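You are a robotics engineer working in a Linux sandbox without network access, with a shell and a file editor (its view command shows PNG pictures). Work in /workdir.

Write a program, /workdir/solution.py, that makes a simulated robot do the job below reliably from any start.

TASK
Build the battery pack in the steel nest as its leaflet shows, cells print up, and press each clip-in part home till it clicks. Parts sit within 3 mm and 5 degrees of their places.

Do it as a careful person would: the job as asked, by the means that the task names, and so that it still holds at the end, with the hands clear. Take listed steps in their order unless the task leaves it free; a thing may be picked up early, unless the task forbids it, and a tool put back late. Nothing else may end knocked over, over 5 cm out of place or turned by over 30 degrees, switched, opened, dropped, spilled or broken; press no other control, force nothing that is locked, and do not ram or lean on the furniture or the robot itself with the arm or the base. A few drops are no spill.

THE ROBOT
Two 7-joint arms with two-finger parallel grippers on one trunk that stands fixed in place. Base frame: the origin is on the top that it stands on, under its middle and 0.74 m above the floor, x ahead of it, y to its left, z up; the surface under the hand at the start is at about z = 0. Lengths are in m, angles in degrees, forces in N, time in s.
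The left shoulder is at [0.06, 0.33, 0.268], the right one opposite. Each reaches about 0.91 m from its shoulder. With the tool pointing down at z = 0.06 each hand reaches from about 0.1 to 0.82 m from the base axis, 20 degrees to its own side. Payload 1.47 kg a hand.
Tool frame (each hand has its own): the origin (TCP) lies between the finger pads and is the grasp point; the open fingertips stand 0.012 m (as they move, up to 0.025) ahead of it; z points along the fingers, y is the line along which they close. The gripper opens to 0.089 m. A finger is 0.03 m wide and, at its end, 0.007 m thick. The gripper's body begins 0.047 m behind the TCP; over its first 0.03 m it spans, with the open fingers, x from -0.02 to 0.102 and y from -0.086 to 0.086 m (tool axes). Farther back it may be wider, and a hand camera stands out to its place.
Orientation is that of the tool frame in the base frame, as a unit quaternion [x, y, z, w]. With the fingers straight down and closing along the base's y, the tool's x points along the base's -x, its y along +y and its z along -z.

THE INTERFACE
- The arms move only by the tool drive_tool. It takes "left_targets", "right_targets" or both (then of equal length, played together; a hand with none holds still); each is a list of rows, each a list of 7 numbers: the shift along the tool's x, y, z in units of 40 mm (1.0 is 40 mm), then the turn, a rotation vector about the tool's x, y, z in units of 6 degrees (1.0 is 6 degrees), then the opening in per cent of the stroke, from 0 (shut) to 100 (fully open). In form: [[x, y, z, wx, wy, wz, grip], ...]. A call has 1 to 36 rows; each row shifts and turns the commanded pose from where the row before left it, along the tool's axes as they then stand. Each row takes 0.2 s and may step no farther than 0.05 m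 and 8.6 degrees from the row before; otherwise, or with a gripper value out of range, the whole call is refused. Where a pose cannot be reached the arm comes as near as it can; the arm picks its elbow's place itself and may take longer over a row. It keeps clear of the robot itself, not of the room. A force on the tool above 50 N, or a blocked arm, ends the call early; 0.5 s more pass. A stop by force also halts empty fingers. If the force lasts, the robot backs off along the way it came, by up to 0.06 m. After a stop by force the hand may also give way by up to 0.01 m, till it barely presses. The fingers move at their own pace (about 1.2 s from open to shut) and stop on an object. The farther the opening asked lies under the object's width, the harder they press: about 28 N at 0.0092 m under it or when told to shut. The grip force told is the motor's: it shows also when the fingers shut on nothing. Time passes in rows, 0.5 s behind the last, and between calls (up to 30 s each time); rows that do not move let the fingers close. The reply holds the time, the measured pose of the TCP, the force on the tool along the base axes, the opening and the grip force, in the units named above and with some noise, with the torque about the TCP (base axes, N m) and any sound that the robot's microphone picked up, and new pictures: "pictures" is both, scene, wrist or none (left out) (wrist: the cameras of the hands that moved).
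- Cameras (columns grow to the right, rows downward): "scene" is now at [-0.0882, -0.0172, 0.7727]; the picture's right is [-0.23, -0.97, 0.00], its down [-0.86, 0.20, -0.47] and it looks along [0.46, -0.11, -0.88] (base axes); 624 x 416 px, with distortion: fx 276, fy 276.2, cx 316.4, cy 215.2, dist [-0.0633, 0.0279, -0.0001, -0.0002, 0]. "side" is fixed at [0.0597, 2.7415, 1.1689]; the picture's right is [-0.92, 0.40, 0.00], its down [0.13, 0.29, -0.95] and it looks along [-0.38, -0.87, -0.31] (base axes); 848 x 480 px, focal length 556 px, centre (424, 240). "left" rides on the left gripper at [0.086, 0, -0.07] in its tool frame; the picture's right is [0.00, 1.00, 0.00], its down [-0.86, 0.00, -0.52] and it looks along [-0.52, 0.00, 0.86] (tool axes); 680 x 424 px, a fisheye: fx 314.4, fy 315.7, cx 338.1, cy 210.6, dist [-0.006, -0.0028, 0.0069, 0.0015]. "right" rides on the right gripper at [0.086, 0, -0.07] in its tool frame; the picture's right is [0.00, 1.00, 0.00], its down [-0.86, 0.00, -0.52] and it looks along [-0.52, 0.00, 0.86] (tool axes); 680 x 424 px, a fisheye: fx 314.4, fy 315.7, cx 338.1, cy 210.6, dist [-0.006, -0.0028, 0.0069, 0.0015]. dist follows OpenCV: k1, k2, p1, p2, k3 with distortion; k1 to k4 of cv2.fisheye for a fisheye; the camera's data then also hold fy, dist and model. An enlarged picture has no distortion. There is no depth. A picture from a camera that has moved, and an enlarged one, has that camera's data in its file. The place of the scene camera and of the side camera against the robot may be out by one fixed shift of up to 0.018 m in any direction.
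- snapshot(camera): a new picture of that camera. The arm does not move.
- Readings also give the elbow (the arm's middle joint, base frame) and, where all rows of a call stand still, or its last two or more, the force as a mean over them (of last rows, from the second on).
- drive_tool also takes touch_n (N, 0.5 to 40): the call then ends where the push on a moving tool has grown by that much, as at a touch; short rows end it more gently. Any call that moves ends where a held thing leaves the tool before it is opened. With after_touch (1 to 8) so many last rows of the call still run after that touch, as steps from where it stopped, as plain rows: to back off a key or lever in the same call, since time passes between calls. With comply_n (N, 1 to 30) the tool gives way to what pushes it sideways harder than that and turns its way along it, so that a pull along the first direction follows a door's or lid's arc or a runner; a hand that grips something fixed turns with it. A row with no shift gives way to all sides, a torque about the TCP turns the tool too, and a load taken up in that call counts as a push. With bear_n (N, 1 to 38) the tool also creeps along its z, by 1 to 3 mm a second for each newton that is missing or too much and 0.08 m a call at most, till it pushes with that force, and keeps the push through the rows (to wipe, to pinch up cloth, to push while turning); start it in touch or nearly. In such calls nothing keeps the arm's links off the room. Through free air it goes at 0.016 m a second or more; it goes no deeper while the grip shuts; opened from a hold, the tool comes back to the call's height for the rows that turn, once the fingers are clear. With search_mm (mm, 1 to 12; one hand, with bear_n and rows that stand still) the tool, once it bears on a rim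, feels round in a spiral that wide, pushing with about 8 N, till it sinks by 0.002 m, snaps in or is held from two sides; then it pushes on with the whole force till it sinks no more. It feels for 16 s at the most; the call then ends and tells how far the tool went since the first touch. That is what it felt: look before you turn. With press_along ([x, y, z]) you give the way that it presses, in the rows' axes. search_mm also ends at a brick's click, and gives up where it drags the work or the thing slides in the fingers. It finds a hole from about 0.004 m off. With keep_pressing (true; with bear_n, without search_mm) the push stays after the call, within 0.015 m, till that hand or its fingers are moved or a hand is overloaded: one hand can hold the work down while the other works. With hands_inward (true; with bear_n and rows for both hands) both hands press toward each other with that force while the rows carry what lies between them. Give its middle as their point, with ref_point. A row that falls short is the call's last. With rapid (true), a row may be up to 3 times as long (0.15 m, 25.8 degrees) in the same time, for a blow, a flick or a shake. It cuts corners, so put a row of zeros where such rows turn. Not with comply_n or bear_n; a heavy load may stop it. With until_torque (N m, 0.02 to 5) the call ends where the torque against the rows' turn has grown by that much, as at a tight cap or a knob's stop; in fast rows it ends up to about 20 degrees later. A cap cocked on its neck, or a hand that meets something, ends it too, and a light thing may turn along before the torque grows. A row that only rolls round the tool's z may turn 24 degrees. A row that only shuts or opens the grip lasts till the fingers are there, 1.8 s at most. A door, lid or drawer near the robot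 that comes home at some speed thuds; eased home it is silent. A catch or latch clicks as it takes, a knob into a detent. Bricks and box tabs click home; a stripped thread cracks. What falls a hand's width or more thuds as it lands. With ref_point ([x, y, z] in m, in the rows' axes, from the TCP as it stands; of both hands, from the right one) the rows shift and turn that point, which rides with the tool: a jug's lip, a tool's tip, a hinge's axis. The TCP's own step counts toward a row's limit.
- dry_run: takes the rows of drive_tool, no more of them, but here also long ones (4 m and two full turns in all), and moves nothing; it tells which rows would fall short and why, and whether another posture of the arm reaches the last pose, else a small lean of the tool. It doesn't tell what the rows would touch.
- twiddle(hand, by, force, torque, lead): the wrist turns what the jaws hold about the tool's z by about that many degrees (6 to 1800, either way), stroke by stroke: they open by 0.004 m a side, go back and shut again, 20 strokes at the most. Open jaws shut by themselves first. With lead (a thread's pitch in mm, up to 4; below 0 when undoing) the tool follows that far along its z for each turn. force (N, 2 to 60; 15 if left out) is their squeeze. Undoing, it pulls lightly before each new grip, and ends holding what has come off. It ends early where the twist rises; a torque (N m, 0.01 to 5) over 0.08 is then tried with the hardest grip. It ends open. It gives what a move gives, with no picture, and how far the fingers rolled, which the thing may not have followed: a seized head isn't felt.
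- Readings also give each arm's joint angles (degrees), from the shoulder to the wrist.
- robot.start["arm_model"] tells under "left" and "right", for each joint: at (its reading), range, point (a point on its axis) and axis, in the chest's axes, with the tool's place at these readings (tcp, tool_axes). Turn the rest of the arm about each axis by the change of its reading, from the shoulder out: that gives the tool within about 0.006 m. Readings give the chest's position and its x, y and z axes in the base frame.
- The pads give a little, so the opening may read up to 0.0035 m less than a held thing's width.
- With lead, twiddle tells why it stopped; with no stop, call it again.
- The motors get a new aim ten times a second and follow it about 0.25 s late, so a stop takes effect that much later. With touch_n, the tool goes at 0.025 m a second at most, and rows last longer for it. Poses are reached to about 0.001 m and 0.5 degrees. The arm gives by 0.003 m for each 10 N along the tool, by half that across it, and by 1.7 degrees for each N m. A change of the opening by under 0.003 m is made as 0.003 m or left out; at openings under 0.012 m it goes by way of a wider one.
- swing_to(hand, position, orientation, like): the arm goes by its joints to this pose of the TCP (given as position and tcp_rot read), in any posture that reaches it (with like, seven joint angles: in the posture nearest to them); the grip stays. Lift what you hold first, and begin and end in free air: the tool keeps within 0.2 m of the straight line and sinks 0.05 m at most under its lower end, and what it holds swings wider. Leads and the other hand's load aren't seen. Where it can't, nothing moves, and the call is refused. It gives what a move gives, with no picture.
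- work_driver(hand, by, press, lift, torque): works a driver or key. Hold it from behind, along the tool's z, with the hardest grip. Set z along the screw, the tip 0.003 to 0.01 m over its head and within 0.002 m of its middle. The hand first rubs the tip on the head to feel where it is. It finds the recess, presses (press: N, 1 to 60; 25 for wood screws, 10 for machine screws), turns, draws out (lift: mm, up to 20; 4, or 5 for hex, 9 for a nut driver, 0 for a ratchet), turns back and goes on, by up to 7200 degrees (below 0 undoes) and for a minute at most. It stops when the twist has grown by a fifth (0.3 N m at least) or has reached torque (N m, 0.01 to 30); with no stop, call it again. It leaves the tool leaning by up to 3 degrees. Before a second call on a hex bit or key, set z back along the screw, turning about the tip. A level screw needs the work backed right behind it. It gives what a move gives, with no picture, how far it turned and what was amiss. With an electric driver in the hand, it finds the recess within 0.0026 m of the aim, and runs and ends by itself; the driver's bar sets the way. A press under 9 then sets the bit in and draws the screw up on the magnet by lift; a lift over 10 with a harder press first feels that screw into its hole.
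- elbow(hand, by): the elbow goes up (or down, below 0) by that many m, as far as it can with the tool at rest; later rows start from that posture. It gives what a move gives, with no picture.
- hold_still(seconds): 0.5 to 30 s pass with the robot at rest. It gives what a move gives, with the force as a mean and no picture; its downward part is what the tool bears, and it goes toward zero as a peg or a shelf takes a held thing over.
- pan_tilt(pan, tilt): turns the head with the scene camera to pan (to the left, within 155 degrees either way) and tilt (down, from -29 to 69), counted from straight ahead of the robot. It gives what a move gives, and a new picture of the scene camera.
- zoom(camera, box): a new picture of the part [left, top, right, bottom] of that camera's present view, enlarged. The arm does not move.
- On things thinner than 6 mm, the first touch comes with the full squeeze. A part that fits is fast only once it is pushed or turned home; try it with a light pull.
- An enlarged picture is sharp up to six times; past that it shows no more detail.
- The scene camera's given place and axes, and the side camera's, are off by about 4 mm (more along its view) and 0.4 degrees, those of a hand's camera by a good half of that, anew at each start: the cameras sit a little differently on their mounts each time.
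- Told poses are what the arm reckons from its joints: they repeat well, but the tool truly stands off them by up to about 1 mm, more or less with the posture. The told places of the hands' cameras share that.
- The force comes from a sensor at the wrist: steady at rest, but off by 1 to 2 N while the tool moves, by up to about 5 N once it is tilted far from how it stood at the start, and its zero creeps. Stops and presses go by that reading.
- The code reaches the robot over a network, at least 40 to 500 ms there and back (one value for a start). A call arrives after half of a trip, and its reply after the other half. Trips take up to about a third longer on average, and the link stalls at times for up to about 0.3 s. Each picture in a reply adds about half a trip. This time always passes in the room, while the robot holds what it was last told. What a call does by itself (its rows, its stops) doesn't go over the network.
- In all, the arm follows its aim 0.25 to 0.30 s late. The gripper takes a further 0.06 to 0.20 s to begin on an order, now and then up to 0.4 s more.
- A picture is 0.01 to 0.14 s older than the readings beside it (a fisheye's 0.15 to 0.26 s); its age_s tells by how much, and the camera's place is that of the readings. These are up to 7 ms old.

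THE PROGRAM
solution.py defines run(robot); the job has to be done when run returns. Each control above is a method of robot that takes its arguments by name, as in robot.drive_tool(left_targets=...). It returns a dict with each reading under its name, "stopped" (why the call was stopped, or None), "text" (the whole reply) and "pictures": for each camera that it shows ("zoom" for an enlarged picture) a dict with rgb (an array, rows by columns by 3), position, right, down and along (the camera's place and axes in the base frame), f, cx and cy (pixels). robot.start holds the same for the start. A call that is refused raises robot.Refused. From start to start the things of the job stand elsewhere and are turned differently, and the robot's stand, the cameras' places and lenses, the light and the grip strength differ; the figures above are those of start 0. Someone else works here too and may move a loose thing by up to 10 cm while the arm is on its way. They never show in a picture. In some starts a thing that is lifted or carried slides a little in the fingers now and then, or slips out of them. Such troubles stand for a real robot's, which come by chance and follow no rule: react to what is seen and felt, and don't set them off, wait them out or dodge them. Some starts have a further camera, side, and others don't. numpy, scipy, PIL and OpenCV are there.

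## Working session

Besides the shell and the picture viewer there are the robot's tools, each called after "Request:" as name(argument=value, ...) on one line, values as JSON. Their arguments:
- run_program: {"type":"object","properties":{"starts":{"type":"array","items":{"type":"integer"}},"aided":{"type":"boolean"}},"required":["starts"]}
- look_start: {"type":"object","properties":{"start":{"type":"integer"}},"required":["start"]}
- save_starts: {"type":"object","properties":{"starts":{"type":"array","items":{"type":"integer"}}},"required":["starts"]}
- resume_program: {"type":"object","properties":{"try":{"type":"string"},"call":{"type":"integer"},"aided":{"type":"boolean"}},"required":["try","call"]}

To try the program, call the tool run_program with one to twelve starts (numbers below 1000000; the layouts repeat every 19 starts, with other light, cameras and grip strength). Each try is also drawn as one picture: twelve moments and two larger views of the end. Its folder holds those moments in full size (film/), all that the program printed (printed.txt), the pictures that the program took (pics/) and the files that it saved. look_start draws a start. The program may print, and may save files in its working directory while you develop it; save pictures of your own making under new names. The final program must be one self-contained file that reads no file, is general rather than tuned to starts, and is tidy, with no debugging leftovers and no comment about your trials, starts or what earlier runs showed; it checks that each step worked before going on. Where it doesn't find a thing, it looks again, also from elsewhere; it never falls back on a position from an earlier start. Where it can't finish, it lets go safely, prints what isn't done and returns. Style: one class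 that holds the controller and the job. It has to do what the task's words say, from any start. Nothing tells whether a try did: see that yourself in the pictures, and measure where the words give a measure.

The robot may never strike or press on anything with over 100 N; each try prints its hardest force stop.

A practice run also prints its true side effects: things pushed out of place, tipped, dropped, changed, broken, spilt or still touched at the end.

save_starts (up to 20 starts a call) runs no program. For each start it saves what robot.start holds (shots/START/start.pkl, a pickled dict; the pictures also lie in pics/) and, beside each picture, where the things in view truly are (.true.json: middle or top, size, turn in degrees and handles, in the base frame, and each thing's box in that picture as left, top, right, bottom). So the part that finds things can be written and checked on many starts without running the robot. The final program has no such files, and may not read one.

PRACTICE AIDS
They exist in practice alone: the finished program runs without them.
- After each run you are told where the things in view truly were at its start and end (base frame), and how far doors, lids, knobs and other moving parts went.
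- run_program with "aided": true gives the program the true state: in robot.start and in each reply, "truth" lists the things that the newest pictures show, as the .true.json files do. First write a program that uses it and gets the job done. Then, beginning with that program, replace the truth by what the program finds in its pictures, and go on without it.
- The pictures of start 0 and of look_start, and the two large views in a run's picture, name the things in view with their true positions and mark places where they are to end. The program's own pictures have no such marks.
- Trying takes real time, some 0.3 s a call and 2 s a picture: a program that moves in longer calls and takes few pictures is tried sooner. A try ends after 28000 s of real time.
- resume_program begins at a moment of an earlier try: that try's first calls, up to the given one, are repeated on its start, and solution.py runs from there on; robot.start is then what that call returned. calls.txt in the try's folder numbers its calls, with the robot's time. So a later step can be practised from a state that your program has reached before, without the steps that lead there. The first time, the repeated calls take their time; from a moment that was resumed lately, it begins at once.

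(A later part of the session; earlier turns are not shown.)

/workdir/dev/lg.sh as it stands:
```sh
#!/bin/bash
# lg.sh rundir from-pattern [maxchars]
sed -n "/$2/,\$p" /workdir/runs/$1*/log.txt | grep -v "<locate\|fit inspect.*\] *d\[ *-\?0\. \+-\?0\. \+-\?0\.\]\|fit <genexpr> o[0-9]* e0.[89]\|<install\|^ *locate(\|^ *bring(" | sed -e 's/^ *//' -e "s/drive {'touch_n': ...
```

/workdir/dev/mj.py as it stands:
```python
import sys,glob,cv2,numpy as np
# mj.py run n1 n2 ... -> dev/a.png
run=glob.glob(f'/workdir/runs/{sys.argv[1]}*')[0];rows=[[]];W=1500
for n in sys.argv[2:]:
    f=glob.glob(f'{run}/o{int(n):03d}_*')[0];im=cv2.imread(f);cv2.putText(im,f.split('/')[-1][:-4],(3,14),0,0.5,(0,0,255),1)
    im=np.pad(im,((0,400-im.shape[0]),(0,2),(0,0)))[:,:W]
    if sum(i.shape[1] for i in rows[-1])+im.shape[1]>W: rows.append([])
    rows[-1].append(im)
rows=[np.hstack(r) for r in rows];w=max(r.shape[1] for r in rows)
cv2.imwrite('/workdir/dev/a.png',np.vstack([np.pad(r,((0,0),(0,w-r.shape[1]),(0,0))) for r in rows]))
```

```bash
cd /workdir/dev; python mj.py 043_start110 39 41 44 47 49 51; ./lg.sh 043_start115 "^install(fuse" 12000 | grep -v "dry:\|ELBOW\|identify o[0-9]* e0.[0-4]"
```

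```text
install(fuse) @758 t1645
identify o094 e0.75 c0.99 ev0.65 st0 [218.8 84.1 4.2]r[96.3 -47.4 95.] mk-0.0
best_plan(fuse) -> right rough cost13.1 w19.0 lean0/0 tip[-2. 3. 9.2]
pick(fuse) @766 t1662
#767 drive {} p[342.1 -267.5 99.6] F[0.9 -0.4 0.4] gap25.5 g0 
fit pick o095 e0.86 c0.32 ev0.78 st1 [217.8 84. 3.4]r[95.5 -47.5 95.4] d[-0. 1. 0.9]
#775 t2.5 p[344.8 -301.8 33.3] F[0.6 -0.3 0.7] gap25.5 g0 TOUCH 
feel(right) -> 3.20
#777 drive {} p[343.6 -301.4 33.3] F[1. -0.2 1.2] gap18.5 g24 
<measure_load -> True [3. -9.2 22.]r[-69.3 69.3 69.3]
<measure_load -> True [3. -9.2 22.]r[-69.3 69.3 69.3]
#782 t2.5 p[373.9 -81.7 55.3] F[0.4 -0.3 0.5] gap18.5 g23 
#783 t4 p[374.6 -82. 33.3] F[0.7 -0.2 0.6] gap18.5 g24 TOUCH 
feel(right) -> 3.06
identify o096 e0.80 c0.98 ev0.69 st0 [-9.1 101.5 4.1]r[-106.4 -34.5 -105.] mk-0.0
best_plan(fuse) -> right holder cost9.3 w19.0 lean55/35 tip[10.8 0. 7.1]
pick(fuse) @794 t1713
#795 drive {} p[377.2 -91.9 104.3] F[0.6 -0.4 0.4] gap26.4 g0 
fit pick o097 e0.85 c1.00 ev0.71 st1 [-8.8 101.5 3.4]r[-105.8 -36. -105.5] d[-0. -0.3 1.]
#803 t2.5 p[388.6 -92.9 34.3] F[0.8 -0.3 0.8] gap26.4 g0 TOUCH 
feel(right) -> 2.20
#805 drive {} p[387.7 -93. 34.9] F[0.8 -0.6 1.] gap18.7 g26 
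<measure_load -> True [-4.7 0.2 35.7]r[170.4 0.5 -56.1]
#810 drive {} p[299.8 -298.5 84.4] F[0.5 -0.2 0.5] gap8.4 g0 stopped in row 29 (right hand): the held thing left the tool; the commanded pose is now the measured one 
fit sight o099 e0.84 c0.98 ev1.08 st1 [250.5 25.9 1.3]r[0. -0. -0.1] d[0.9 -0.5 1.3]
fit <genexpr> o100 e0.21 c0.00 ev-0.04 st0 [249.7 24.9 18.2]r[0.3 -0. 179.8] d[0. 0.2 0.]
<measure_load -> False [-4.7 0.2 35.7]r[170.4 0.5 -56.1]
<bring -> False
put_away() @819 t1754
<bring -> False
follow_nest() @820 t1755
fit measure_nest o101 e0.78 c0.99 ev1.02 st2 [-0.6 0.5 0.6]r[-0. -0. 0.] d[0.5 0.6 0.6]
<follow_nest -> None [0. -0. 0.]r[0. 0. -0.]
spot(fuse) -> True [303.6 -11.2 -2.7]r[59.8 -64.1 76.3]
identify o102 e0.75 c0.91 ev0.72 st1 [303.7 -10.3 -3.9]r[69.9 70.3 -69.5] mk-0.0
best_plan(fuse) -> right rough cost17.3 w19.0 lean20/20 tip[-3.6 8.3 9.2]
pick(fuse) @845 t1793
#846 drive {} p[282.5 -368.3 91.4] F[0.9 -0.6 0.8] gap25.5 g0 
fit pick o103 e0.84 c0.98 ev0.71 st3 [304.1 -9.4 -3.9]r[69.8 69. -69.4] d[1. -0.4 1.6]
#860 t2.5 p[250.4 -383.6 28.7] F[0.5 -0.2 1.] gap25.5 g0 TOUCH 
feel(right) -> 2.30
#862 drive {} p[250.4 -383.9 28.9] F[0.8 -0.6 1.5] gap18.5 g23 
<measure_load -> True [9. 9.2 24.6]r[77.6 -54.3 54.3]
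#870 swing_to REFUSED it found no way there; nothing moved
travel(right) -> False
#876 swing_to REFUSED it found no way there; nothing moved
travel(right) -> False
#882 swing_to REFUSED it found no way there; nothing moved
travel(right) -> False
<bring -> False
put_away() @881 t1834
#888 swing_to REFUSED it found no way there; nothing moved
travel(right) -> False
#894 swing_to REFUSED it found no way there; nothing moved
travel(right) -> False
#895 drive {} p[363.9 -264.4 148.3] F[0.9 -0.2 0.8] gap18.5 g23 stopped in row 16 (right hand): the arm was blocked (arm near the robot's body); the commanded pose is now the measured one 
travel(right) -> False
<bring -> False
#898 t3.0 p[250.2 -384. 28.8] F[1. -0.3 1.1] gap18.5 g23 TOUCH 
feel(right) -> 27.80
follow_nest() @900 t1865
fit measure_nest o104 e0.77 c0.94 ev1.07 st4 [-0.6 0.5 0.5]r[0. -0. 0.] d[0.5 0.6 0.5]
<follow_nest -> None [0. -0. 0.]r[0. 0. -0.]
identify o105 e0.81 c0.93 ev0.76 st2 [303.7 -10. -4.1]r[68.8 70. -68.8] mk-0.0
best_plan(fuse) -> right rough cost17.7 w19.0 lean0/0 tip[1.5 0. 9.2]
pick(fuse) @931 t1925
travel(right) -> False
<pick -> False
follow_nest() @939 t1933
fit measure_nest o106 e0.77 c0.99 ev0.99 st7 [-0.9 0.4 -0.3]r[-0. -0. -0.] d[0.4 0.9 -0.3]
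<follow_nest -> None [0. -0. 0.]r[0. 0. -0.]
identify o107 e0.84 c0.94 ev0.75 st0 [303.9 -10.8 -4.1]r[68.7 69.4 -68.5] mk-0.0
best_plan(fuse) -> right rough cost20.1 w19.0 lean20/20 tip[-3.6 8.3 9.2]
pick(fuse) @967 t1982
#968 drive {} p[250.3 -395.4 93.8] F[0.6 0. 0.5] gap25.5 g0 
fit pick o108 e0.87 c0.96 ev0.82 st1 [303.1 -9.7 -4.5]r[68.4 69.9 -68.5] d[1.2 0.7 1.1]
#982 t2.5 p[250.8 -383.8 28.6] F[0.8 -0.4 0.9] gap25.5 g0 TOUCH 
feel(right) -> 2.75
#984 drive {} p[250.9 -383.7 28.8] F[0.8 -0.2 1.5] gap18.5 g23 
<measure_load -> True [-9. -9.2 24.6]r[-58.6 -83.7 -83.7]
#991 drive {} p[338.9 -354.3 226.4] F[0.8 0. 0.8] gap9.2 g0 stopped in row 4 (right hand): the held thing left the tool; the commanded pose is now the measured one ['heard: thud']
<measure_load -> False [-9. -9.2 24.6]r[-58.6 -83.7 -83.7]
<bring -> False
put_away() @995 t2020
<bring -> False
follow_nest() @996 t2021
fit measure_nest o109 e0.82 c0.99 ev1.02 st3 [-0.3 0. 0.5]r[0. 0. 0.] d[0. 0.3 0.5]
<follow_nest -> None [0. -0. 0.]r[0. 0. -0.]
spot(fuse) -> False None
survey([fuse]) @1013 t2043
spot(fuse) -> False None
<survey -> [fuse]
survey([fuse]) @1037 t2068
spot(fuse) -> False None
<survey -> [fuse]
survey([fuse]) @1061 t2096
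spot(fuse) -> False None
<survey -> [fuse]
survey([fuse]) @1085 t2124
spot(fuse) -> False None
<survey -> [fuse]
park(right) -> True
```

View /workdir/dev/a.png

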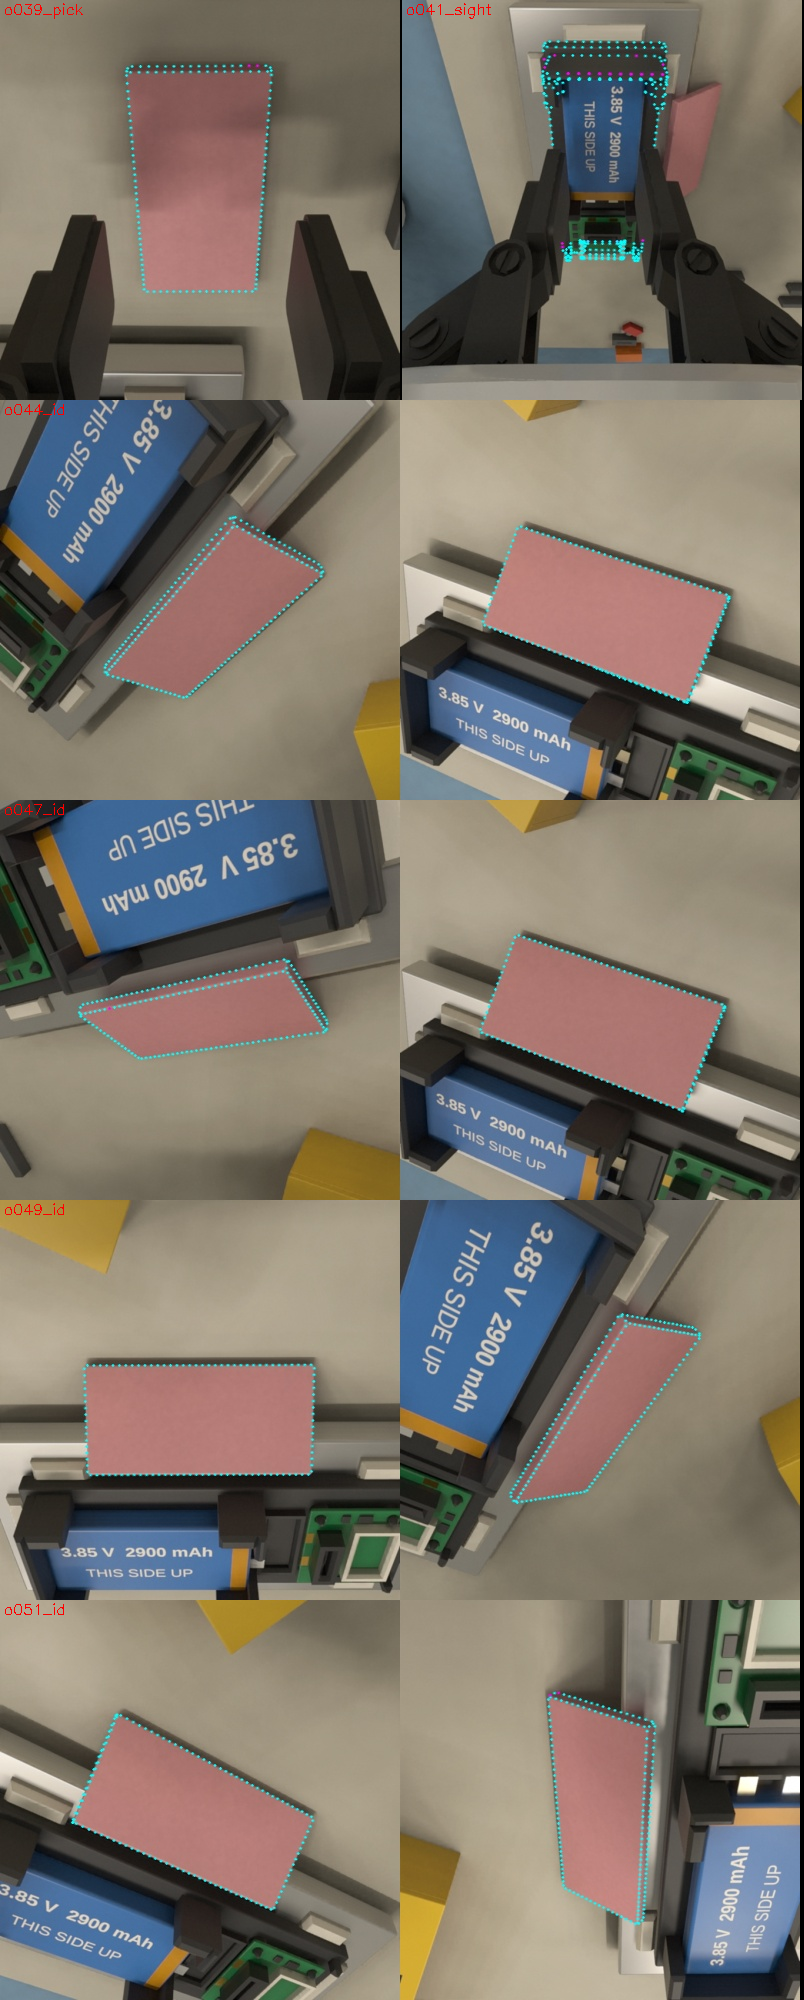

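```bash
cd /workdir/dev; cat src/15_grips* src/70_plan*
```

```text
# ------------------------------------------------------------------------------------- grips

WIDEST_GRIP = 65
SIDE_ROOM = 3.5  # between each open finger and the part
LEAST_ROOM = 0.4  # under the fingertips
RECOIL = 1.0  # how far the hand backs off after a touch
PROBES = 1.2 * np.array([0 * X, X, -X, Y, -Y])  # a place and the next ones to try round it
EXTRA_MOVE = 2.5  # what the planner counts for setting a part down on the way
HARDEST_PUSH = 47.0
GIVE = np.array([0.15, 0.15, 0.3])  # how far the arm gives for each newton

# How far above its seat a part may stand in its socket before it is pressed.
SLACK = {"chassis": 2.0, "cell": 2.0, "spacer pad": 2.0, "protection board": 2.8, "tab bridge": 2.2,
         "terminal block": 2.4, "fuse": 6.3, "cover": 5.0, "terminal cap": 5.0}

# The fuse doesn't stand by itself on its socket, so it is gripped hard and pushed some way in.
SETTING_FORCE = {"fuse": 20}

# How far under a part's width the fingers are told to close.
SQUEEZE = {kind: {"spacer pad": 7, "fuse": 10}.get(kind, 5) for kind in SLACK}


@functools.cache
def sweep_points(width, opening):
    """Points on the fingers' ends as they move between the width and the opening."""
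    tip = finger_reach(np.clip(18, width, opening))
    inner, outer = width / 2 + 0.4, opening / 2 + 7.1
    across = spaced(inner, outer, 3.6)
    points = np.vstack([lattice(spaced(-15.5, 15.5, 3.5), across, [tip]),
                        lattice([-15.5, 15.5], across, tip - spaced(3.5, 39, 3.6)),
                        lattice([-7.6, 0, 7.6], [outer + 3.5, outer + 7], tip - spaced(10.3, 39, 7))])
    return np.vstack([points, points * [1, -1, 1]])


def grips_across(shape, handle, axis):
    """The ways to pinch a handle, given by its corners, along one of the shape's axes."""
    width = np.ptp(handle[:, axis])
    ends = [handle[np.abs(handle[:, axis] - end) < 0.3] for end in (handle[:, axis].min(), handle[:, axis].max())]
    low, high = np.max([end.min(0) for end in ends], axis=0), np.min([end.max(0) for end in ends], axis=0)
    area = np.delete(high - low, axis).prod()
    if width > WIDEST_GRIP or area < 8:
        return
    counts = np.int32(np.clip(2 * (high - low), 1, 30))
    face = low + lattice(*[(np.arange(n) + 0.5) / n for n in counts]) * (high - low)
    for pitch in range(0, 360, 5):
        turn = pose(turn=np.roll(np.eye(3), axis - 1, axis=0)) @ pose(turn=pitch * Y)
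        flat, rim, whole = (carry(inv(turn), points - shape.middle)
                            for points in (face, lattice(*zip(low, high)), shape.corners))
        ways = lattice(spaced(-24, 24, 2), rim[:, 2].min() + np.r_[1.5:5:0.5, 5:10, 10:26:2])
        bite = np.minimum(PAD_HALF_WIDTH - np.abs(flat[:, 0] - ways[:, :1]), ways[:, 1:] - flat[:, 2])
        contact = np.clip(bite / 2.5, 0, 1) * area / len(face)
        held = contact.sum(1) + 1e-9
        lever = norm((contact @ face / held[:, None] - shape.middle)[:, :2], axis=1)
        cost = np.log(120 / np.minimum(held, 120)) + lever / 10 + (ways[:, 0] / 30) ** 2 + 0.2 * (pitch % 90 > 0)
        for k in np.flatnonzero((held > 2.5) & (ways[:, 1] - whole[:, 2].min() < 55)):
            tool = pose(shape.middle) @ turn @ pose((ways[k, 0], 0, ways[k, 1] - finger_reach(width)))
            yield tool, width, cost[k], 360 * axis + pitch


def grip_table(rows, rough):
    tools, widths, costs, families = (np.array([row[k] for row in rows]) for k in range(4))
    return Record(tools=tools.reshape(-1, 4, 4), widths=widths, costs=costs, families=families, rough=rough)


def grips_on(part):
    """The ways to take a part between the pads: the tool's poses in its frame, the widths and how poor each hold is.

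    Grips of one family differ only in where they take the part, not in the tool's direction. The
    protection board can also be taken by its white socket, with the fingertips just above its chips.
    """
    shape = part.shape
    rows = [row for axis in range(3) for row in grips_across(shape, SHAPES[part.kind].corners, axis)]
    if part.kind == "protection board":
        handle = np.concatenate([body.corners for body in shape.solids if body.colour == "white"])
        rows += [(tool, width, cost, family + 1080) for tool, width, cost, family in grips_across(shape, handle, 1)
                 if carry(tool, sweep_points(width, width))[:, 2].min() > handle[:, 2].min() + 1.6]
    return grip_table(rows, rough=False)


def pinches_on(shape, where):
    """Rough grips on a part however it lies: the fingers close level, from any side, on what is between them."""
    rows, points = [], np.vstack([shape.edges.points, shape.faces.points])
    level = where[:2, np.argmin(np.abs(where[2, :3]))]
    facing = pose(carry(where, shape.middle[None])[0], np.degrees(np.arctan2(level[1], level[0])) * Z)
    for family, (yaw, pitch) in enumerate(lattice(range(0, 180, 15), range(-40, 41, 20))):
        turn = inv(where) @ facing @ pose(turn=yaw * Z) @ POINTING_DOWN @ pose(turn=pitch * Y)
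        local = carry(inv(turn), points)
        width, skew = np.ceil(np.ptp(local[:, 1])), np.degrees(np.arccos(min(1, np.abs(turn[:3, 1]).max())))
        if width > WIDEST_GRIP:
            continue
        between = (local[:, 1].min() + local[:, 1].max()) / 2
        for x, depth in lattice(spaced(-21, 21, 3), local[:, 2].min() + np.r_[2:6:0.5, 6:16, 16:26:2]):
            held = local[(np.abs(local[:, 0] - x) < PAD_HALF_WIDTH - 1) & (local[:, 2] < depth - 1)]
            if len(held) > 5 and np.ptp(held[:, 1]) > 0.7 * width:
                area = np.ptp(held[:, 0]) * np.ptp(held[:, 2]) + 1
                cost = np.log(120 / min(area, 120)) + abs(held[:, 0].mean()) / 10 + (x / 30) ** 2 + (skew / 25) ** 2
                rows.append((turn @ pose((x, between, depth - finger_reach(width))), width, cost, family))
    return grip_table(rows, rough=True)


def way_out(tool):
    """The steepest direction in which the fingers can leave a part without touching it."""
    return unit(Z - tool[2, 1] * tool[:3, 1])


def batches(widths):
    """Each of the finite widths with the indices of the grips that have it, a few hundred at a time."""
    for width in set(widths[np.isfinite(widths)]):
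        use = np.flatnonzero(widths == width)
        for first in range(0, len(use), 500):
            yield width, use[first:first + 500]


def turns_to_go(where):
    """How many quarter turns a part that lies like this is from upright."""
    return np.round(angle_between(where[..., :3, 2], Z) / 90)


    # ------------------------------------------------------------------------------- planning

    def pack(self):
        """The pose of the chassis in the nest."""
        return self.nest @ CHASSIS_IN_NEST

    def built(self):
        """The solids of the pack so far, in its own frame."""
        return [body for part in self.parts if part.home for body in placed(part.shape.solids, part.seat)]

    def seats(self, part):
        """The goals that put the part into the pack.

        A goal holds the poses that would do and their costs, the shape by which the place is
        found with that shape's pose, and how far above its pose the part may come to rest.
        """
        landmark = shape_of(self.built() or placed(DRAWINGS["nest"], inv(CHASSIS_IN_NEST)))
        short = 2.5 if part.kind in SETTING_FORCE else 0
        return [Record(poses=seat[None], costs=0, landmark=landmark, origin=self.pack(), short=short, final=True)
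                for seat in alike(part.kind, self.pack() @ part.seat) if seat[2, 2] > 0]

    def stands(self, part, hand, lying):
        """The goal that sets the part down on a free spot of the kit board, lying like this but turned any way."""
        shape = part.shape
        spots = carry(self.board, lattice(spaced(-250, 250, 12), spaced(-60, 190, 12), [0]))
        room = sum(self.relief(margin + shape.size / 2, without=part)(spots) < spots[:, 2] + 1
                   for margin in (5, 15, 25, 40))
        footprint = spots[:, None] + shape.size / 2 * lattice([-1, 1], [-1, 1], [0])
        on_board = self.relief(0, without=part)(footprint).min(1) > spots[:, 2] - 1
        dislike = 0.6 * (4 - room) + ((norm(spots - self.column(hand), axis=1) - 380) / 170) ** 2
        dislike += 30 * ((room == 0) | ~on_board)
        chosen = []
        for k in np.argsort(dislike):
            if len(chosen) < 3 and all(norm(spots[k] - spots[other]) > 60 for other in chosen):
                chosen.append(k)
        centred = pose(turn=lying[:3, :3]) @ pose(-shape.middle)
        turns = np.array([pose(turn=yaw * Z) @ centred for yaw in range(0, 360, 30)])
        corners = carry(turns[0], shape.corners)
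        poses = np.concatenate([shifted(turns, spots[k] - corners[:, 2].min() * Z) for k in chosen])
        footing = np.delete(shape.high - shape.low, np.argmax(np.abs(lying[2, :3]))).min()
        costs = np.repeat(dislike[chosen], len(turns)) + np.ptp(corners[:, 2]) / footing / 3 + EXTRA_MOVE
        return Record(poses=poses, costs=costs, landmark=None, short=0, final=False)

    def stages(self, part, hand, turns_left):
        """The goals that set the part down so many quarter turns from upright. The fuse stands only in its holder."""
        if part.kind == "fuse" and turns_left == 0:
            origin = self.board @ FUSE_IN_HOLDER
            return [Record(poses=seat[None], costs=EXTRA_MOVE, landmark=FUSE_HOLDER, origin=origin, short=2.5,
                           final=False) for seat in alike("fuse", origin)]
        return [self.stands(part, hand, lying) for lying in RESTING[part.kind][::40]
                if np.abs(lying[2, :3]).max() > 0.99 and turns_to_go(lying) == turns_left]

    def tightness(self, part, tools, widths, margin=1):
        """How tight the fingers' ends are at each of the tool poses; infinite where they don't fit."""
        near, far = self.relief(margin, without=part), self.relief(3.5, without=part)
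        lean = angle_between(tools[:, :3, 2], -Z)
        cost = np.full(len(tools), np.inf)
        for width, use in batches(np.where(lean < 76 - 4 * margin, widths, np.inf)):
            points = carry(tools[use], sweep_points(width, width + 2 * SIDE_ROOM))
            room, wide = ((points[..., 2] - under(points)).min(1) for under in (near, far))
            cost[use] = np.where(room < LEAST_ROOM, np.inf, 0.5 * (wide < 0) + 0.15 * np.exp(-room / 1.5))
        return cost + (lean / 62) ** 2 + (lean / 66) ** 6

    def awkwardness(self, part, hand, tools, widths):
        """The arm's posture at each of the tool poses, and how awkward it is for the arm and the hand's body."""
        cost, joints = np.full(len(tools), np.inf), np.zeros((len(tools), 7))
        grounds = self.relief(4, part), self.relief(14, part), self.relief(5, part, outskirts=True)
        for width, use in batches(widths):
            opening = width + 2 * SIDE_ROOM
            points = carry(tools[use], np.vstack([HAND_BODY_POINTS, wire_points(knuckles(opening), 8)]))
            near, far, outside = ((points[..., 2] - under(points)).min(1) for under in grounds)
            leeway = self.leeway(hand, carry(tools[use], hand_points(opening)))
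            dislike = np.exp(-near / 8) + 0.7 * (far < 0) + 5 * np.exp(-leeway / 14)
            dislike += (outside < 0) * (2.5 - outside / 12)
            cost[use] = np.where((near < 3) | (leeway < 3), np.inf, dislike)
        use = np.flatnonzero(np.isfinite(cost))
        if len(use):
            joints[use], strain = self.postures(hand, tools[use])
            cost[use] += 0.6 * strain
        return joints, cost

    def reaches(self, part, hand, poses, tools, widths):
        """The postures and their awkwardness for each of the grips on the part at each of the poses."""
        pairs = (poses @ tools[:, None]).reshape(-1, 4, 4)
        joints, cost = self.awkwardness(part, hand, pairs, np.repeat(widths, len(poses)))
        return joints.reshape(len(tools), len(poses), 7), cost.reshape(len(tools), len(poses))

    def crowding(self, hand, tools):
        """A rough cost for how near the hand comes to the robot itself at each tool pose, rolled the better way."""
        outline = np.concatenate([body.corners for body in HAND_BODY])
        leeway = np.max([self.leeway(hand, carry(tools @ roll, outline)) for roll in ROLLS], axis=0)
        return 5 * np.exp(-np.maximum(leeway, -10) / 14)

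    def plans(self, part, grips, lyings, hand, goals):
        """The grips with which the hand can bring the part to a goal, with the cost from each way that it may lie."""
        taking = grips.costs + self.tightness(part, lyings[0] @ grips.tools, grips.widths)
        taking += (angle_between(lyings[0, 2, :3], grips.tools[:, :3, 1]) / 30 - 3) ** 2
        usable, found = np.flatnonzero(np.isfinite(taking)), []
        crowding = self.crowding(hand, lyings[0] @ grips.tools[usable])
        for goal in goals:
            placing = shifted(goal.poses[np.argmin(goal.costs)], goal.short * Z) @ grips.tools[usable]
            cost = taking[usable] + self.tightness(part, placing, grips.widths[usable])
            order = np.argsort(cost + crowding)[:np.isfinite(cost).sum()]
            order = order[np.sort(np.unique(grips.families[usable[order]], return_index=True)[1])]
            count, enough = 24 if goal.landmark else 10, len(found) + 4
            for first in range(0, min(len(order), 4 * count), count):
                if len(found) < enough:
                    chosen = order[first:first + count]
                    found += self.tried_grips(part, hand, lyings, goal, grips, usable[chosen], cost[chosen])
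        return found

    def tried_grips(self, part, hand, lyings, goal, grips, chosen, cost):
        """The plans that the arm can carry out with the chosen grips, each rolled either way."""
        tools = np.concatenate([grips.tools[chosen] @ roll for roll in ROLLS])
        widths, cost = np.tile(grips.widths[chosen], 2), np.tile(cost, 2)
        joints, before = self.reaches(part, hand, lyings, tools, widths)
        use, found = np.flatnonzero(np.isfinite(before).any(1)), []
        for k, ends, after in zip(use, *self.reaches(part, hand, goal.poses, tools[use], widths[use])):
            swing = np.abs(ends - joints[k][:, None]).max(2)
            costs = cost[k] + before[k] + np.min(after + goal.costs + swing / 250, axis=1)
            if np.isfinite(costs).any():
                found.append(Record(hand=hand, grasp=lyings[0] @ tools[k], grip=tools[k], width=widths[k],
                                    joints=joints[k, 0], rough=grips.rough, goal=goal, costs=costs))
        return found

    def can_take(self, plan):
        """Whether the arm can get to the plan's grasp. The robot is asked if that lies close to its own body."""
        opening = plan.width + 2 * SIDE_ROOM
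        if plan.hand != self.working or self.leeway(plan.hand, carry(plan.grasp, hand_points(opening))) > 35:
            return True
        self.set_opening(plan.hand, opening)
        answers = (self.rehearse(plan.hand, [shifted(plan.grasp, rise * Z)]) for rise in (0, 60))
        return all("no clear posture" not in answer for answer in answers)

    def best_plan(self, part, grips):
        """The best next move for the part: into its seat, or a turn toward upright, or first out into the open."""
        goals = {hand: self.seats(part) + self.stages(part, hand, turns_to_go(part.pose) - 1) for hand in HANDS}
        found = []

        def cost(plan):
            differences = [norm(turn_between(plan.grasp, other)) / 25 + norm((plan.grasp - other)[:3, 3]) / 150
                           for other in part.failed]
            return plan.costs[0] + sum(5 * np.exp(-difference) for difference in differences)

        def keep_best(plans):
            ranked = sorted((plan for plan in plans if np.isfinite(cost(plan))), key=cost)
            found.extend(itertools.islice(filter(self.can_take, ranked), 1))
        for hand in HANDS:
            if all(cost(plan) > 8 for plan in found):
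                keep_best(self.plans(part, grips, part.pose[None], hand, goals[hand]))
        for hand in HANDS:
            if all(cost(plan) > 11 and (not plan.rough or cost(plan) > 22) for plan in found):
                clearing = self.stands(part, hand, part.pose)
                flat = np.array([levelled(part.shape, lying) for lying in clearing.poses])
                onward = [plan.costs for other in HANDS for plan in self.plans(part, grips, flat, other, goals[other])]
                clearing.costs = clearing.costs + np.min([np.full(len(flat), 25.0), *onward], axis=0)
                clearing.short = 8
                keep_best(self.plans(part, pinches_on(part.shape, part.pose), part.pose[None], hand, [clearing]))
        return min(found, key=cost, default=None)
```

```bash
cd /workdir/dev; cat src/80_handle*
```

```text
    # ------------------------------------------------------------------------- handling parts

    def feel(self, hand, goal, force=3.0, step=1.5):
        """Moves gently toward the goal till something is in the way. Gives how far short of the goal that is."""
        way = unit((goal - self.aim[hand])[:3, 3])
        self.drive(hand, [goal], step, touch_n=force)
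        return max(0, (goal - self.tool(hand))[:3, 3] @ way - RECOIL) if self.reading["stopped"] else 0

    def bear_down(self, hand, goal, limit):
        """Pushes down toward the goal, harder and harder up to the limit or a click, and eases off again.

        The arm gives under the load, sideways too, so it is steered to keep the push on its line.
        """
        start, unloaded, clicks = self.aim[hand], self.force(hand), self.clicks
        for _ in range(18):
            force, tool = self.force(hand) - unloaded, self.tool(hand)
            if tool[2, 3] < goal[2, 3] or force[2] > (limit - 1 if self.clicks == clicks else 12):
                break
            line = goal if self.load else blend(start, goal, np.clip(force[2] / 10, 0, 1))
            step = 0.9 * (line - tool)[:3, 3] + (0 if self.load else GIVE * force)
            step[2] = -GIVE[2] * min(7, limit - force[2])
            aim = shifted(self.aim[hand], step)
            self.call("drive_tool", **{hand + "_targets": self.rows(hand, [aim] * 3, 1, 8)})
            self.aim[hand] = self.tool(hand) if self.reading["stopped"] else aim
            if self.reading["stopped"]:
                break
        self.drive(hand, [pose(self.tool(hand)[:3, 3], goal[:3, :3])], 4)

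    def close_up(self, hand, shape, where):
        return self.photo(hand, carry(where, shape.middle[None])[0], shape.size / 2 + 12)

    def holding(self):
        """Whether something keeps the working hand's fingers from closing as far as they were told to."""
        hand = self.working
        return self.reading[hand + "_grasp_force"] > 2 and self.gap(hand) > self.opening[hand] + 0.5

    def pick(self, part, plan):
        """Takes the part as planned and lifts it. False if it isn't in the hand then."""
        hand, shape, grasp = plan.hand, part.shape, plan.grasp
        up = way_out(grasp)
        lift = up * max(30, np.ptp(carry(part.pose, shape.corners)[:, 2]) + 14)
        if not self.take_over(hand):
            return False
        self.set_opening(hand, plan.width + 2 * SIDE_ROOM)
        if not self.travel(hand, shifted(grasp, lift), plan.joints, [grasp]):
            return False
        upright = np.abs(part.pose[2, :3])
        match = self.fit(shape, part.pose, [self.close_up(hand, shape, part.pose)], self.scenery(without=part), 4,
                         np.r_[3 - 2 * upright, 0.3 + 3 * upright], FIXED)
        if match.edges < 0.55 or apart(shape, match.pose, part.pose) > 6:
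            return False
        grasp = match.pose @ inv(part.pose) @ grasp
        tips = carry(plan.grasp, wire_points(fingertips(self.opening[hand]), 4))
        room = np.min(tips[:, 2] - self.relief(0, without=part)(tips)) / up[2]
        self.drive(hand, [shifted(grasp, lift * 0.6)])
        clear = self.feel(hand, shifted(grasp, 4 * up)) < 1
        beyond = room + 2 if room < 3 else 0
        short = self.feel(hand, shifted(grasp, -beyond * up), 2.5, 0.6) if clear else np.inf
        if short > beyond + 2.5:
            self.drive(hand, [shifted(grasp, lift)])
            return False
        if self.reading["stopped"]:
            grasp = shifted(grasp, (short - beyond + (room if beyond else LEAST_ROOM)) * up)
        self.drive(hand, [grasp])
        self.set_opening(hand, max(0, plan.width - SQUEEZE[part.kind]))
        firm = 3 if part.kind in SOFT else 9
        while plan.rough and self.opening[hand] > 0 and self.reading[hand + "_grasp_force"] < firm:
            self.set_opening(hand, max(0, self.opening[hand] - 4))
        if not self.holding() or self.gap(hand) > plan.width + 3:
            self.set_opening(hand, plan.width + 2 * SIDE_ROOM)
            self.drive(hand, [shifted(grasp, lift)], 10)
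            return False
        self.load = Record(hand=hand, part=part, pose=inv(plan.grip), width=plan.width, plan=plan)
        self.drive(hand, [shifted(grasp, lift)], 8)
        return True

    def measure_load(self):
        """Finds how the part lies in the hand, also if it has slid or turned there. False if that doesn't show."""
        load, shape = self.load, self.load.part.shape
        if load.plan.rough:
            return self.holding()
        view = self.close_up(load.hand, shape, self.tool(load.hand) @ load.pose)
        closing = np.abs(load.pose[1, :3])
        if load.part.kind in SOFT:
            squashed = np.diag([*(1 - np.round(closing) * (1 - self.gap(load.hand) / load.width)), 1])
            shape = shape_of(placed(shape.solids, pose(shape.middle) @ squashed @ pose(-shape.middle)))

        def merit(match):
            slid = apart(shape, match.pose, view.tool @ load.pose) / shape.size
            return match.evidence + 0.3 * match.colour - 0.003 * match.strain - 0.4 * slid

        def best_of(slides, play):
            pivot = pose((0, 0, finger_reach(load.width) - 5))
            slack = np.r_[play - (play - 0.4) * closing, 0.7 + 4 * play * closing]
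            starts = [view.tool @ pivot @ pose((x, 0, z), pitch * Y) @ inv(pivot) @ load.pose for x, z, pitch in slides]
            return max((self.fit(shape, start, [view], [], 3, slack, FIXED) for start in starts), key=merit)
        match = best_of([(0, 0, 0)], 1.0)
        if match.edges < 0.85 or match.strain > 3:
            match = best_of([(0, 0, 0), (-2.5, 0, 0), (2.5, 0, 0), (0, 0, -7), (0, 0, 7)], 1.5)
        if match.edges < 0.72:
            match = best_of(lattice((-6, 0, 6), (-6, 0, 6), (-30, -15, 0, 15, 30)), 3.0)
        if match.edges > 0.55:
            load.pose = inv(view.tool) @ match.pose
        return match.edges > 0.55 and self.holding()

    def load_solids(self):
        return placed(self.load.part.shape.solids, self.load.pose) if self.load else []

    def over(self, hand, target):
        """The tool's pose straight above the target at which the fingers and their load clear all round there."""
        points = carry(target, wire_points(fingertips(self.opening[hand]) + self.load_solids(), 8))
        return shifted(target, max(10, 10 + np.max(self.relief(45)(points) - points[:, 2])) * Z)

    def sight(self, target, joints, goal):
        """Takes the load toward the target, to where the camera sees the goal's landmark well. Gives its pose."""
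        hand, shape = self.load.hand, goal.landmark
        above, lens = self.over(hand, target), self.robot.start["pictures"][hand]
        screens = finger_solids(self.gap(hand)) + HAND_BODY[:1] + self.load_solids()

        def worth(tool):
            view = Record(rgb=lens["rgb"], f=lens["f"], centre=np.array([lens["cx"], lens["cy"]]),
                          camera=tool @ self.mount[hand], tool=tool, screens=screens)
            facing = outline_seen(shape.edges, carry(inv(goal.origin), view.camera[None, :3, 3])[0])[1]
            shown = self.in_sight(shape, goal.origin, view, self.screens(view, []), shape.edges.points)
            return np.sqrt(np.mean(shown & facing)) - norm((tool - above)[:3, 3]) / 400
        sideways = unit(target[:3, 1] * [1, 1, 0])
        tools = [shifted(above, by * sideways + abs(by) / 3 * Z) for by in (0, -55, 55)]
        for tool in sorted(tools, key=worth, reverse=True):
            if self.holding() and self.travel(hand, tool, joints, [above, target]):
                view = self.close_up(hand, shape, goal.origin)
                view.screens = screens
                match = self.fit(shape, goal.origin, [view], [], 5, (4, 4, 1.5, 0.15, 0.15, 1.5), FIXED)
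                if match.edges > 0.6:
                    return match.pose
        return None

    def land(self, aimed):
        """Lowers the load onto the aimed pose, or as near as it gets sideways. Gives how far above that it rests."""
        hand = self.load.hand
        self.feel(hand, shifted(aimed, (self.aim[hand] - aimed)[2, 3] * Z), 2.5, 0.2)
        if self.reading["stopped"]:
            aimed = shifted(aimed, (self.aim[hand] - aimed)[:3, 3] * [1, 1, 0])
        return self.feel(hand, shifted(aimed, -1.5 * Z), 4, 1.2) - 1.5

    def insert(self, target, slack, force):
        """Lowers the load to the target, feeling round for the way in if it lands high. False if it finds none."""
        hand, clicks, heights = self.load.hand, self.clicks, []
        self.drive(hand, [self.over(hand, target)], 15)
        aims = [shifted(target, self.nest[:3, :3] @ offset) for offset in PROBES]
        for aimed in aims:
            heights.append(self.land(aimed))
            if self.clicks > clicks or not self.holding() or heights[-1] < slack / 2 and not force:
                return self.clicks > clicks or self.holding()
            if force and heights[-1] < slack + 1:
                self.bear_down(hand, shifted(aimed, 1.5 * Z), force)
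                return True
            self.drive(hand, [shifted(aimed, (heights[-1] + 3.5) * Z)])
        if min(heights) < slack and self.land(aims[np.argmin(heights)]) < slack and self.holding():
            return True
        self.drive(hand, [self.over(hand, target)], 8)
        return False

    def ways_to(self, goals):
        """The goals' poses that the load can be brought to as it lies in the hand now, the best first."""
        hand, part, ways = self.load.hand, self.load.part, []
        for goal in goals:
            tools, widths = goal.poses @ inv(self.load.pose), np.full(len(goal.poses), self.load.width)
            joints, cost = self.awkwardness(part, hand, tools, widths)
            raised = shifted(tools, (goal.short + (1.5 if goal.landmark else 3)) * Z)
            cost += self.tightness(part, raised, widths, margin=0)
            cost += goal.costs + np.abs(joints - self.joints(hand)).max(1) / 250
            ways += [Record(goal=goal, pose=goal.poses[k], tool=tools[k], joints=joints[k], cost=cost[k])
                     for k in np.flatnonzero(np.isfinite(cost))]
        return sorted(ways, key=lambda way: way.cost)

    def bring(self, goals):
        """Takes the load to the best of the goals and lets go of it. False if it is still in the hand, or lost."""
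        hand, part, unreached = self.load.hand, self.load.part, 0
        for _ in range(3):
            ways = self.ways_to(goals)[unreached:] if self.holding() else []
            if not ways:
                break
            way, slack, force, shift = ways[0], 2 * (8 + ways[0].goal.short), None, np.eye(4)
            if way.goal.landmark:
                origin = self.sight(way.tool, way.joints, way.goal)
                if origin is None:
                    unreached += 1
                    continue
                slack, force, shift = SLACK[part.kind], SETTING_FORCE.get(part.kind), origin @ inv(way.goal.origin)
            elif not self.travel(hand, self.over(hand, way.tool), way.joints, [way.tool]):
                unreached += 1
                continue
            before = self.load.pose
            if not self.measure_load():
                break
            slid = apart(part.shape, before, self.load.pose)
            fits = slid < 2 or slid < 5 and any(np.allclose(other.pose, way.pose) for other in self.ways_to([way.goal]))
            if fits and self.insert(shift @ way.pose @ inv(self.load.pose), slack, force):
                self.let_go()
                return True
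        return False

    def let_go(self):
        """Opens the fingers and draws them up and away."""
        hand, part, width = self.load.hand, self.load.part, self.load.width
        part.pose = self.tool(hand) @ self.load.pose
        self.load = None
        self.set_opening(hand, width + 2 * SIDE_ROOM)
        here = self.aim[hand]
        self.drive(hand, [shifted(here, (self.over(hand, here) - here)[2, 3] * way_out(here))], 8)

    def put_away(self):
        """Frees the hand: sets the load down on the kit board or where it came from, or notes that it is lost."""
        hand, part, plan = self.load.hand, self.load.part, self.load.plan
        goals = [Record(**{**vars(goal), "costs": goal.costs + 3 * turns})
                 for turns in range(3) for goal in self.stages(part, hand, turns)]
        if self.bring(goals):
            return
        if self.holding():
            self.travel(hand, shifted(self.over(hand, plan.grasp), 15 * Z), plan.joints)
        if self.holding():
            self.feel(hand, shifted(self.aim[hand], -self.aim[hand][2, 3] * Z))
            self.let_go()
        else:
            part.pose = self.tool(hand) @ self.load.pose
            part.last_seen = self.middle_of(part) * [1, 1, 0] + 13 * Z
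            part.pose, self.load = None, None
            self.drive(hand, [self.over(hand, self.aim[hand])], 8)

    def move(self, part, plan):
        """Carries the plan out. False if that went wrong; the hand is empty afterwards in any case."""
        if self.pick(part, plan) and self.measure_load() and self.bring([plan.goal]):
            return True
        part.failed.append(plan.grasp)
        if self.load:
            self.put_away()
        return False

    def press(self, part):
        """Sets the shut fingertips on top of the part and presses it home, drawing it upright if it leans."""
        shape = part.shape
        upright = 0.85 * shape.high[2] * (Z - part.pose[:3, 2]) * [1, 1, 0]
        summit = shape.corners[shape.corners[:, 2] > shape.high[2] - 0.5]
        spot = self.pack() @ part.seat @ pose((*(summit.min(0) + summit.max(0))[:2] / 2, shape.high[2]))
        tools = np.array([spot @ pose(turn=yaw * Z) @ POINTING_DOWN @ pose((x, 0, -finger_reach(0)))
                          for yaw in range(0, 360, 90) for x in (-9, -6, 0, 6, 9)])
        points = carry(tools, wire_points(fingertips(0), 3))
        tight = sum(weight * ((points[..., 2] - self.relief(margin, without=part)(points)).min(1) < 1)
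                    for margin, weight in ((1.5, 100), (3.5, 3)))
        for hand in self.hands():
            joints, cost = self.awkwardness(part, hand, tools, np.zeros(len(tools)))
            cost += tight + norm((tools - spot)[:, :2, 3], axis=1) / 4 + np.abs(joints - self.joints(hand)).max(1) / 250
            for k in np.argsort(cost)[:min(3, np.sum(cost < 100))]:
                if not self.take_over(hand):
                    break
                self.set_opening(hand, 0)
                if self.travel(hand, self.over(hand, tools[k]), joints[k], [shifted(tools[k], -15 * Z)]):
                    above = self.aim[hand]
                    if self.feel(hand, shifted(tools[k], -2 * Z)) < SLACK[part.kind] + 6:
                        self.bear_down(hand, shifted(self.aim[hand], upright - 15 * Z), HARDEST_PUSH)
                    self.drive(hand, [above], 8)
                    return
```

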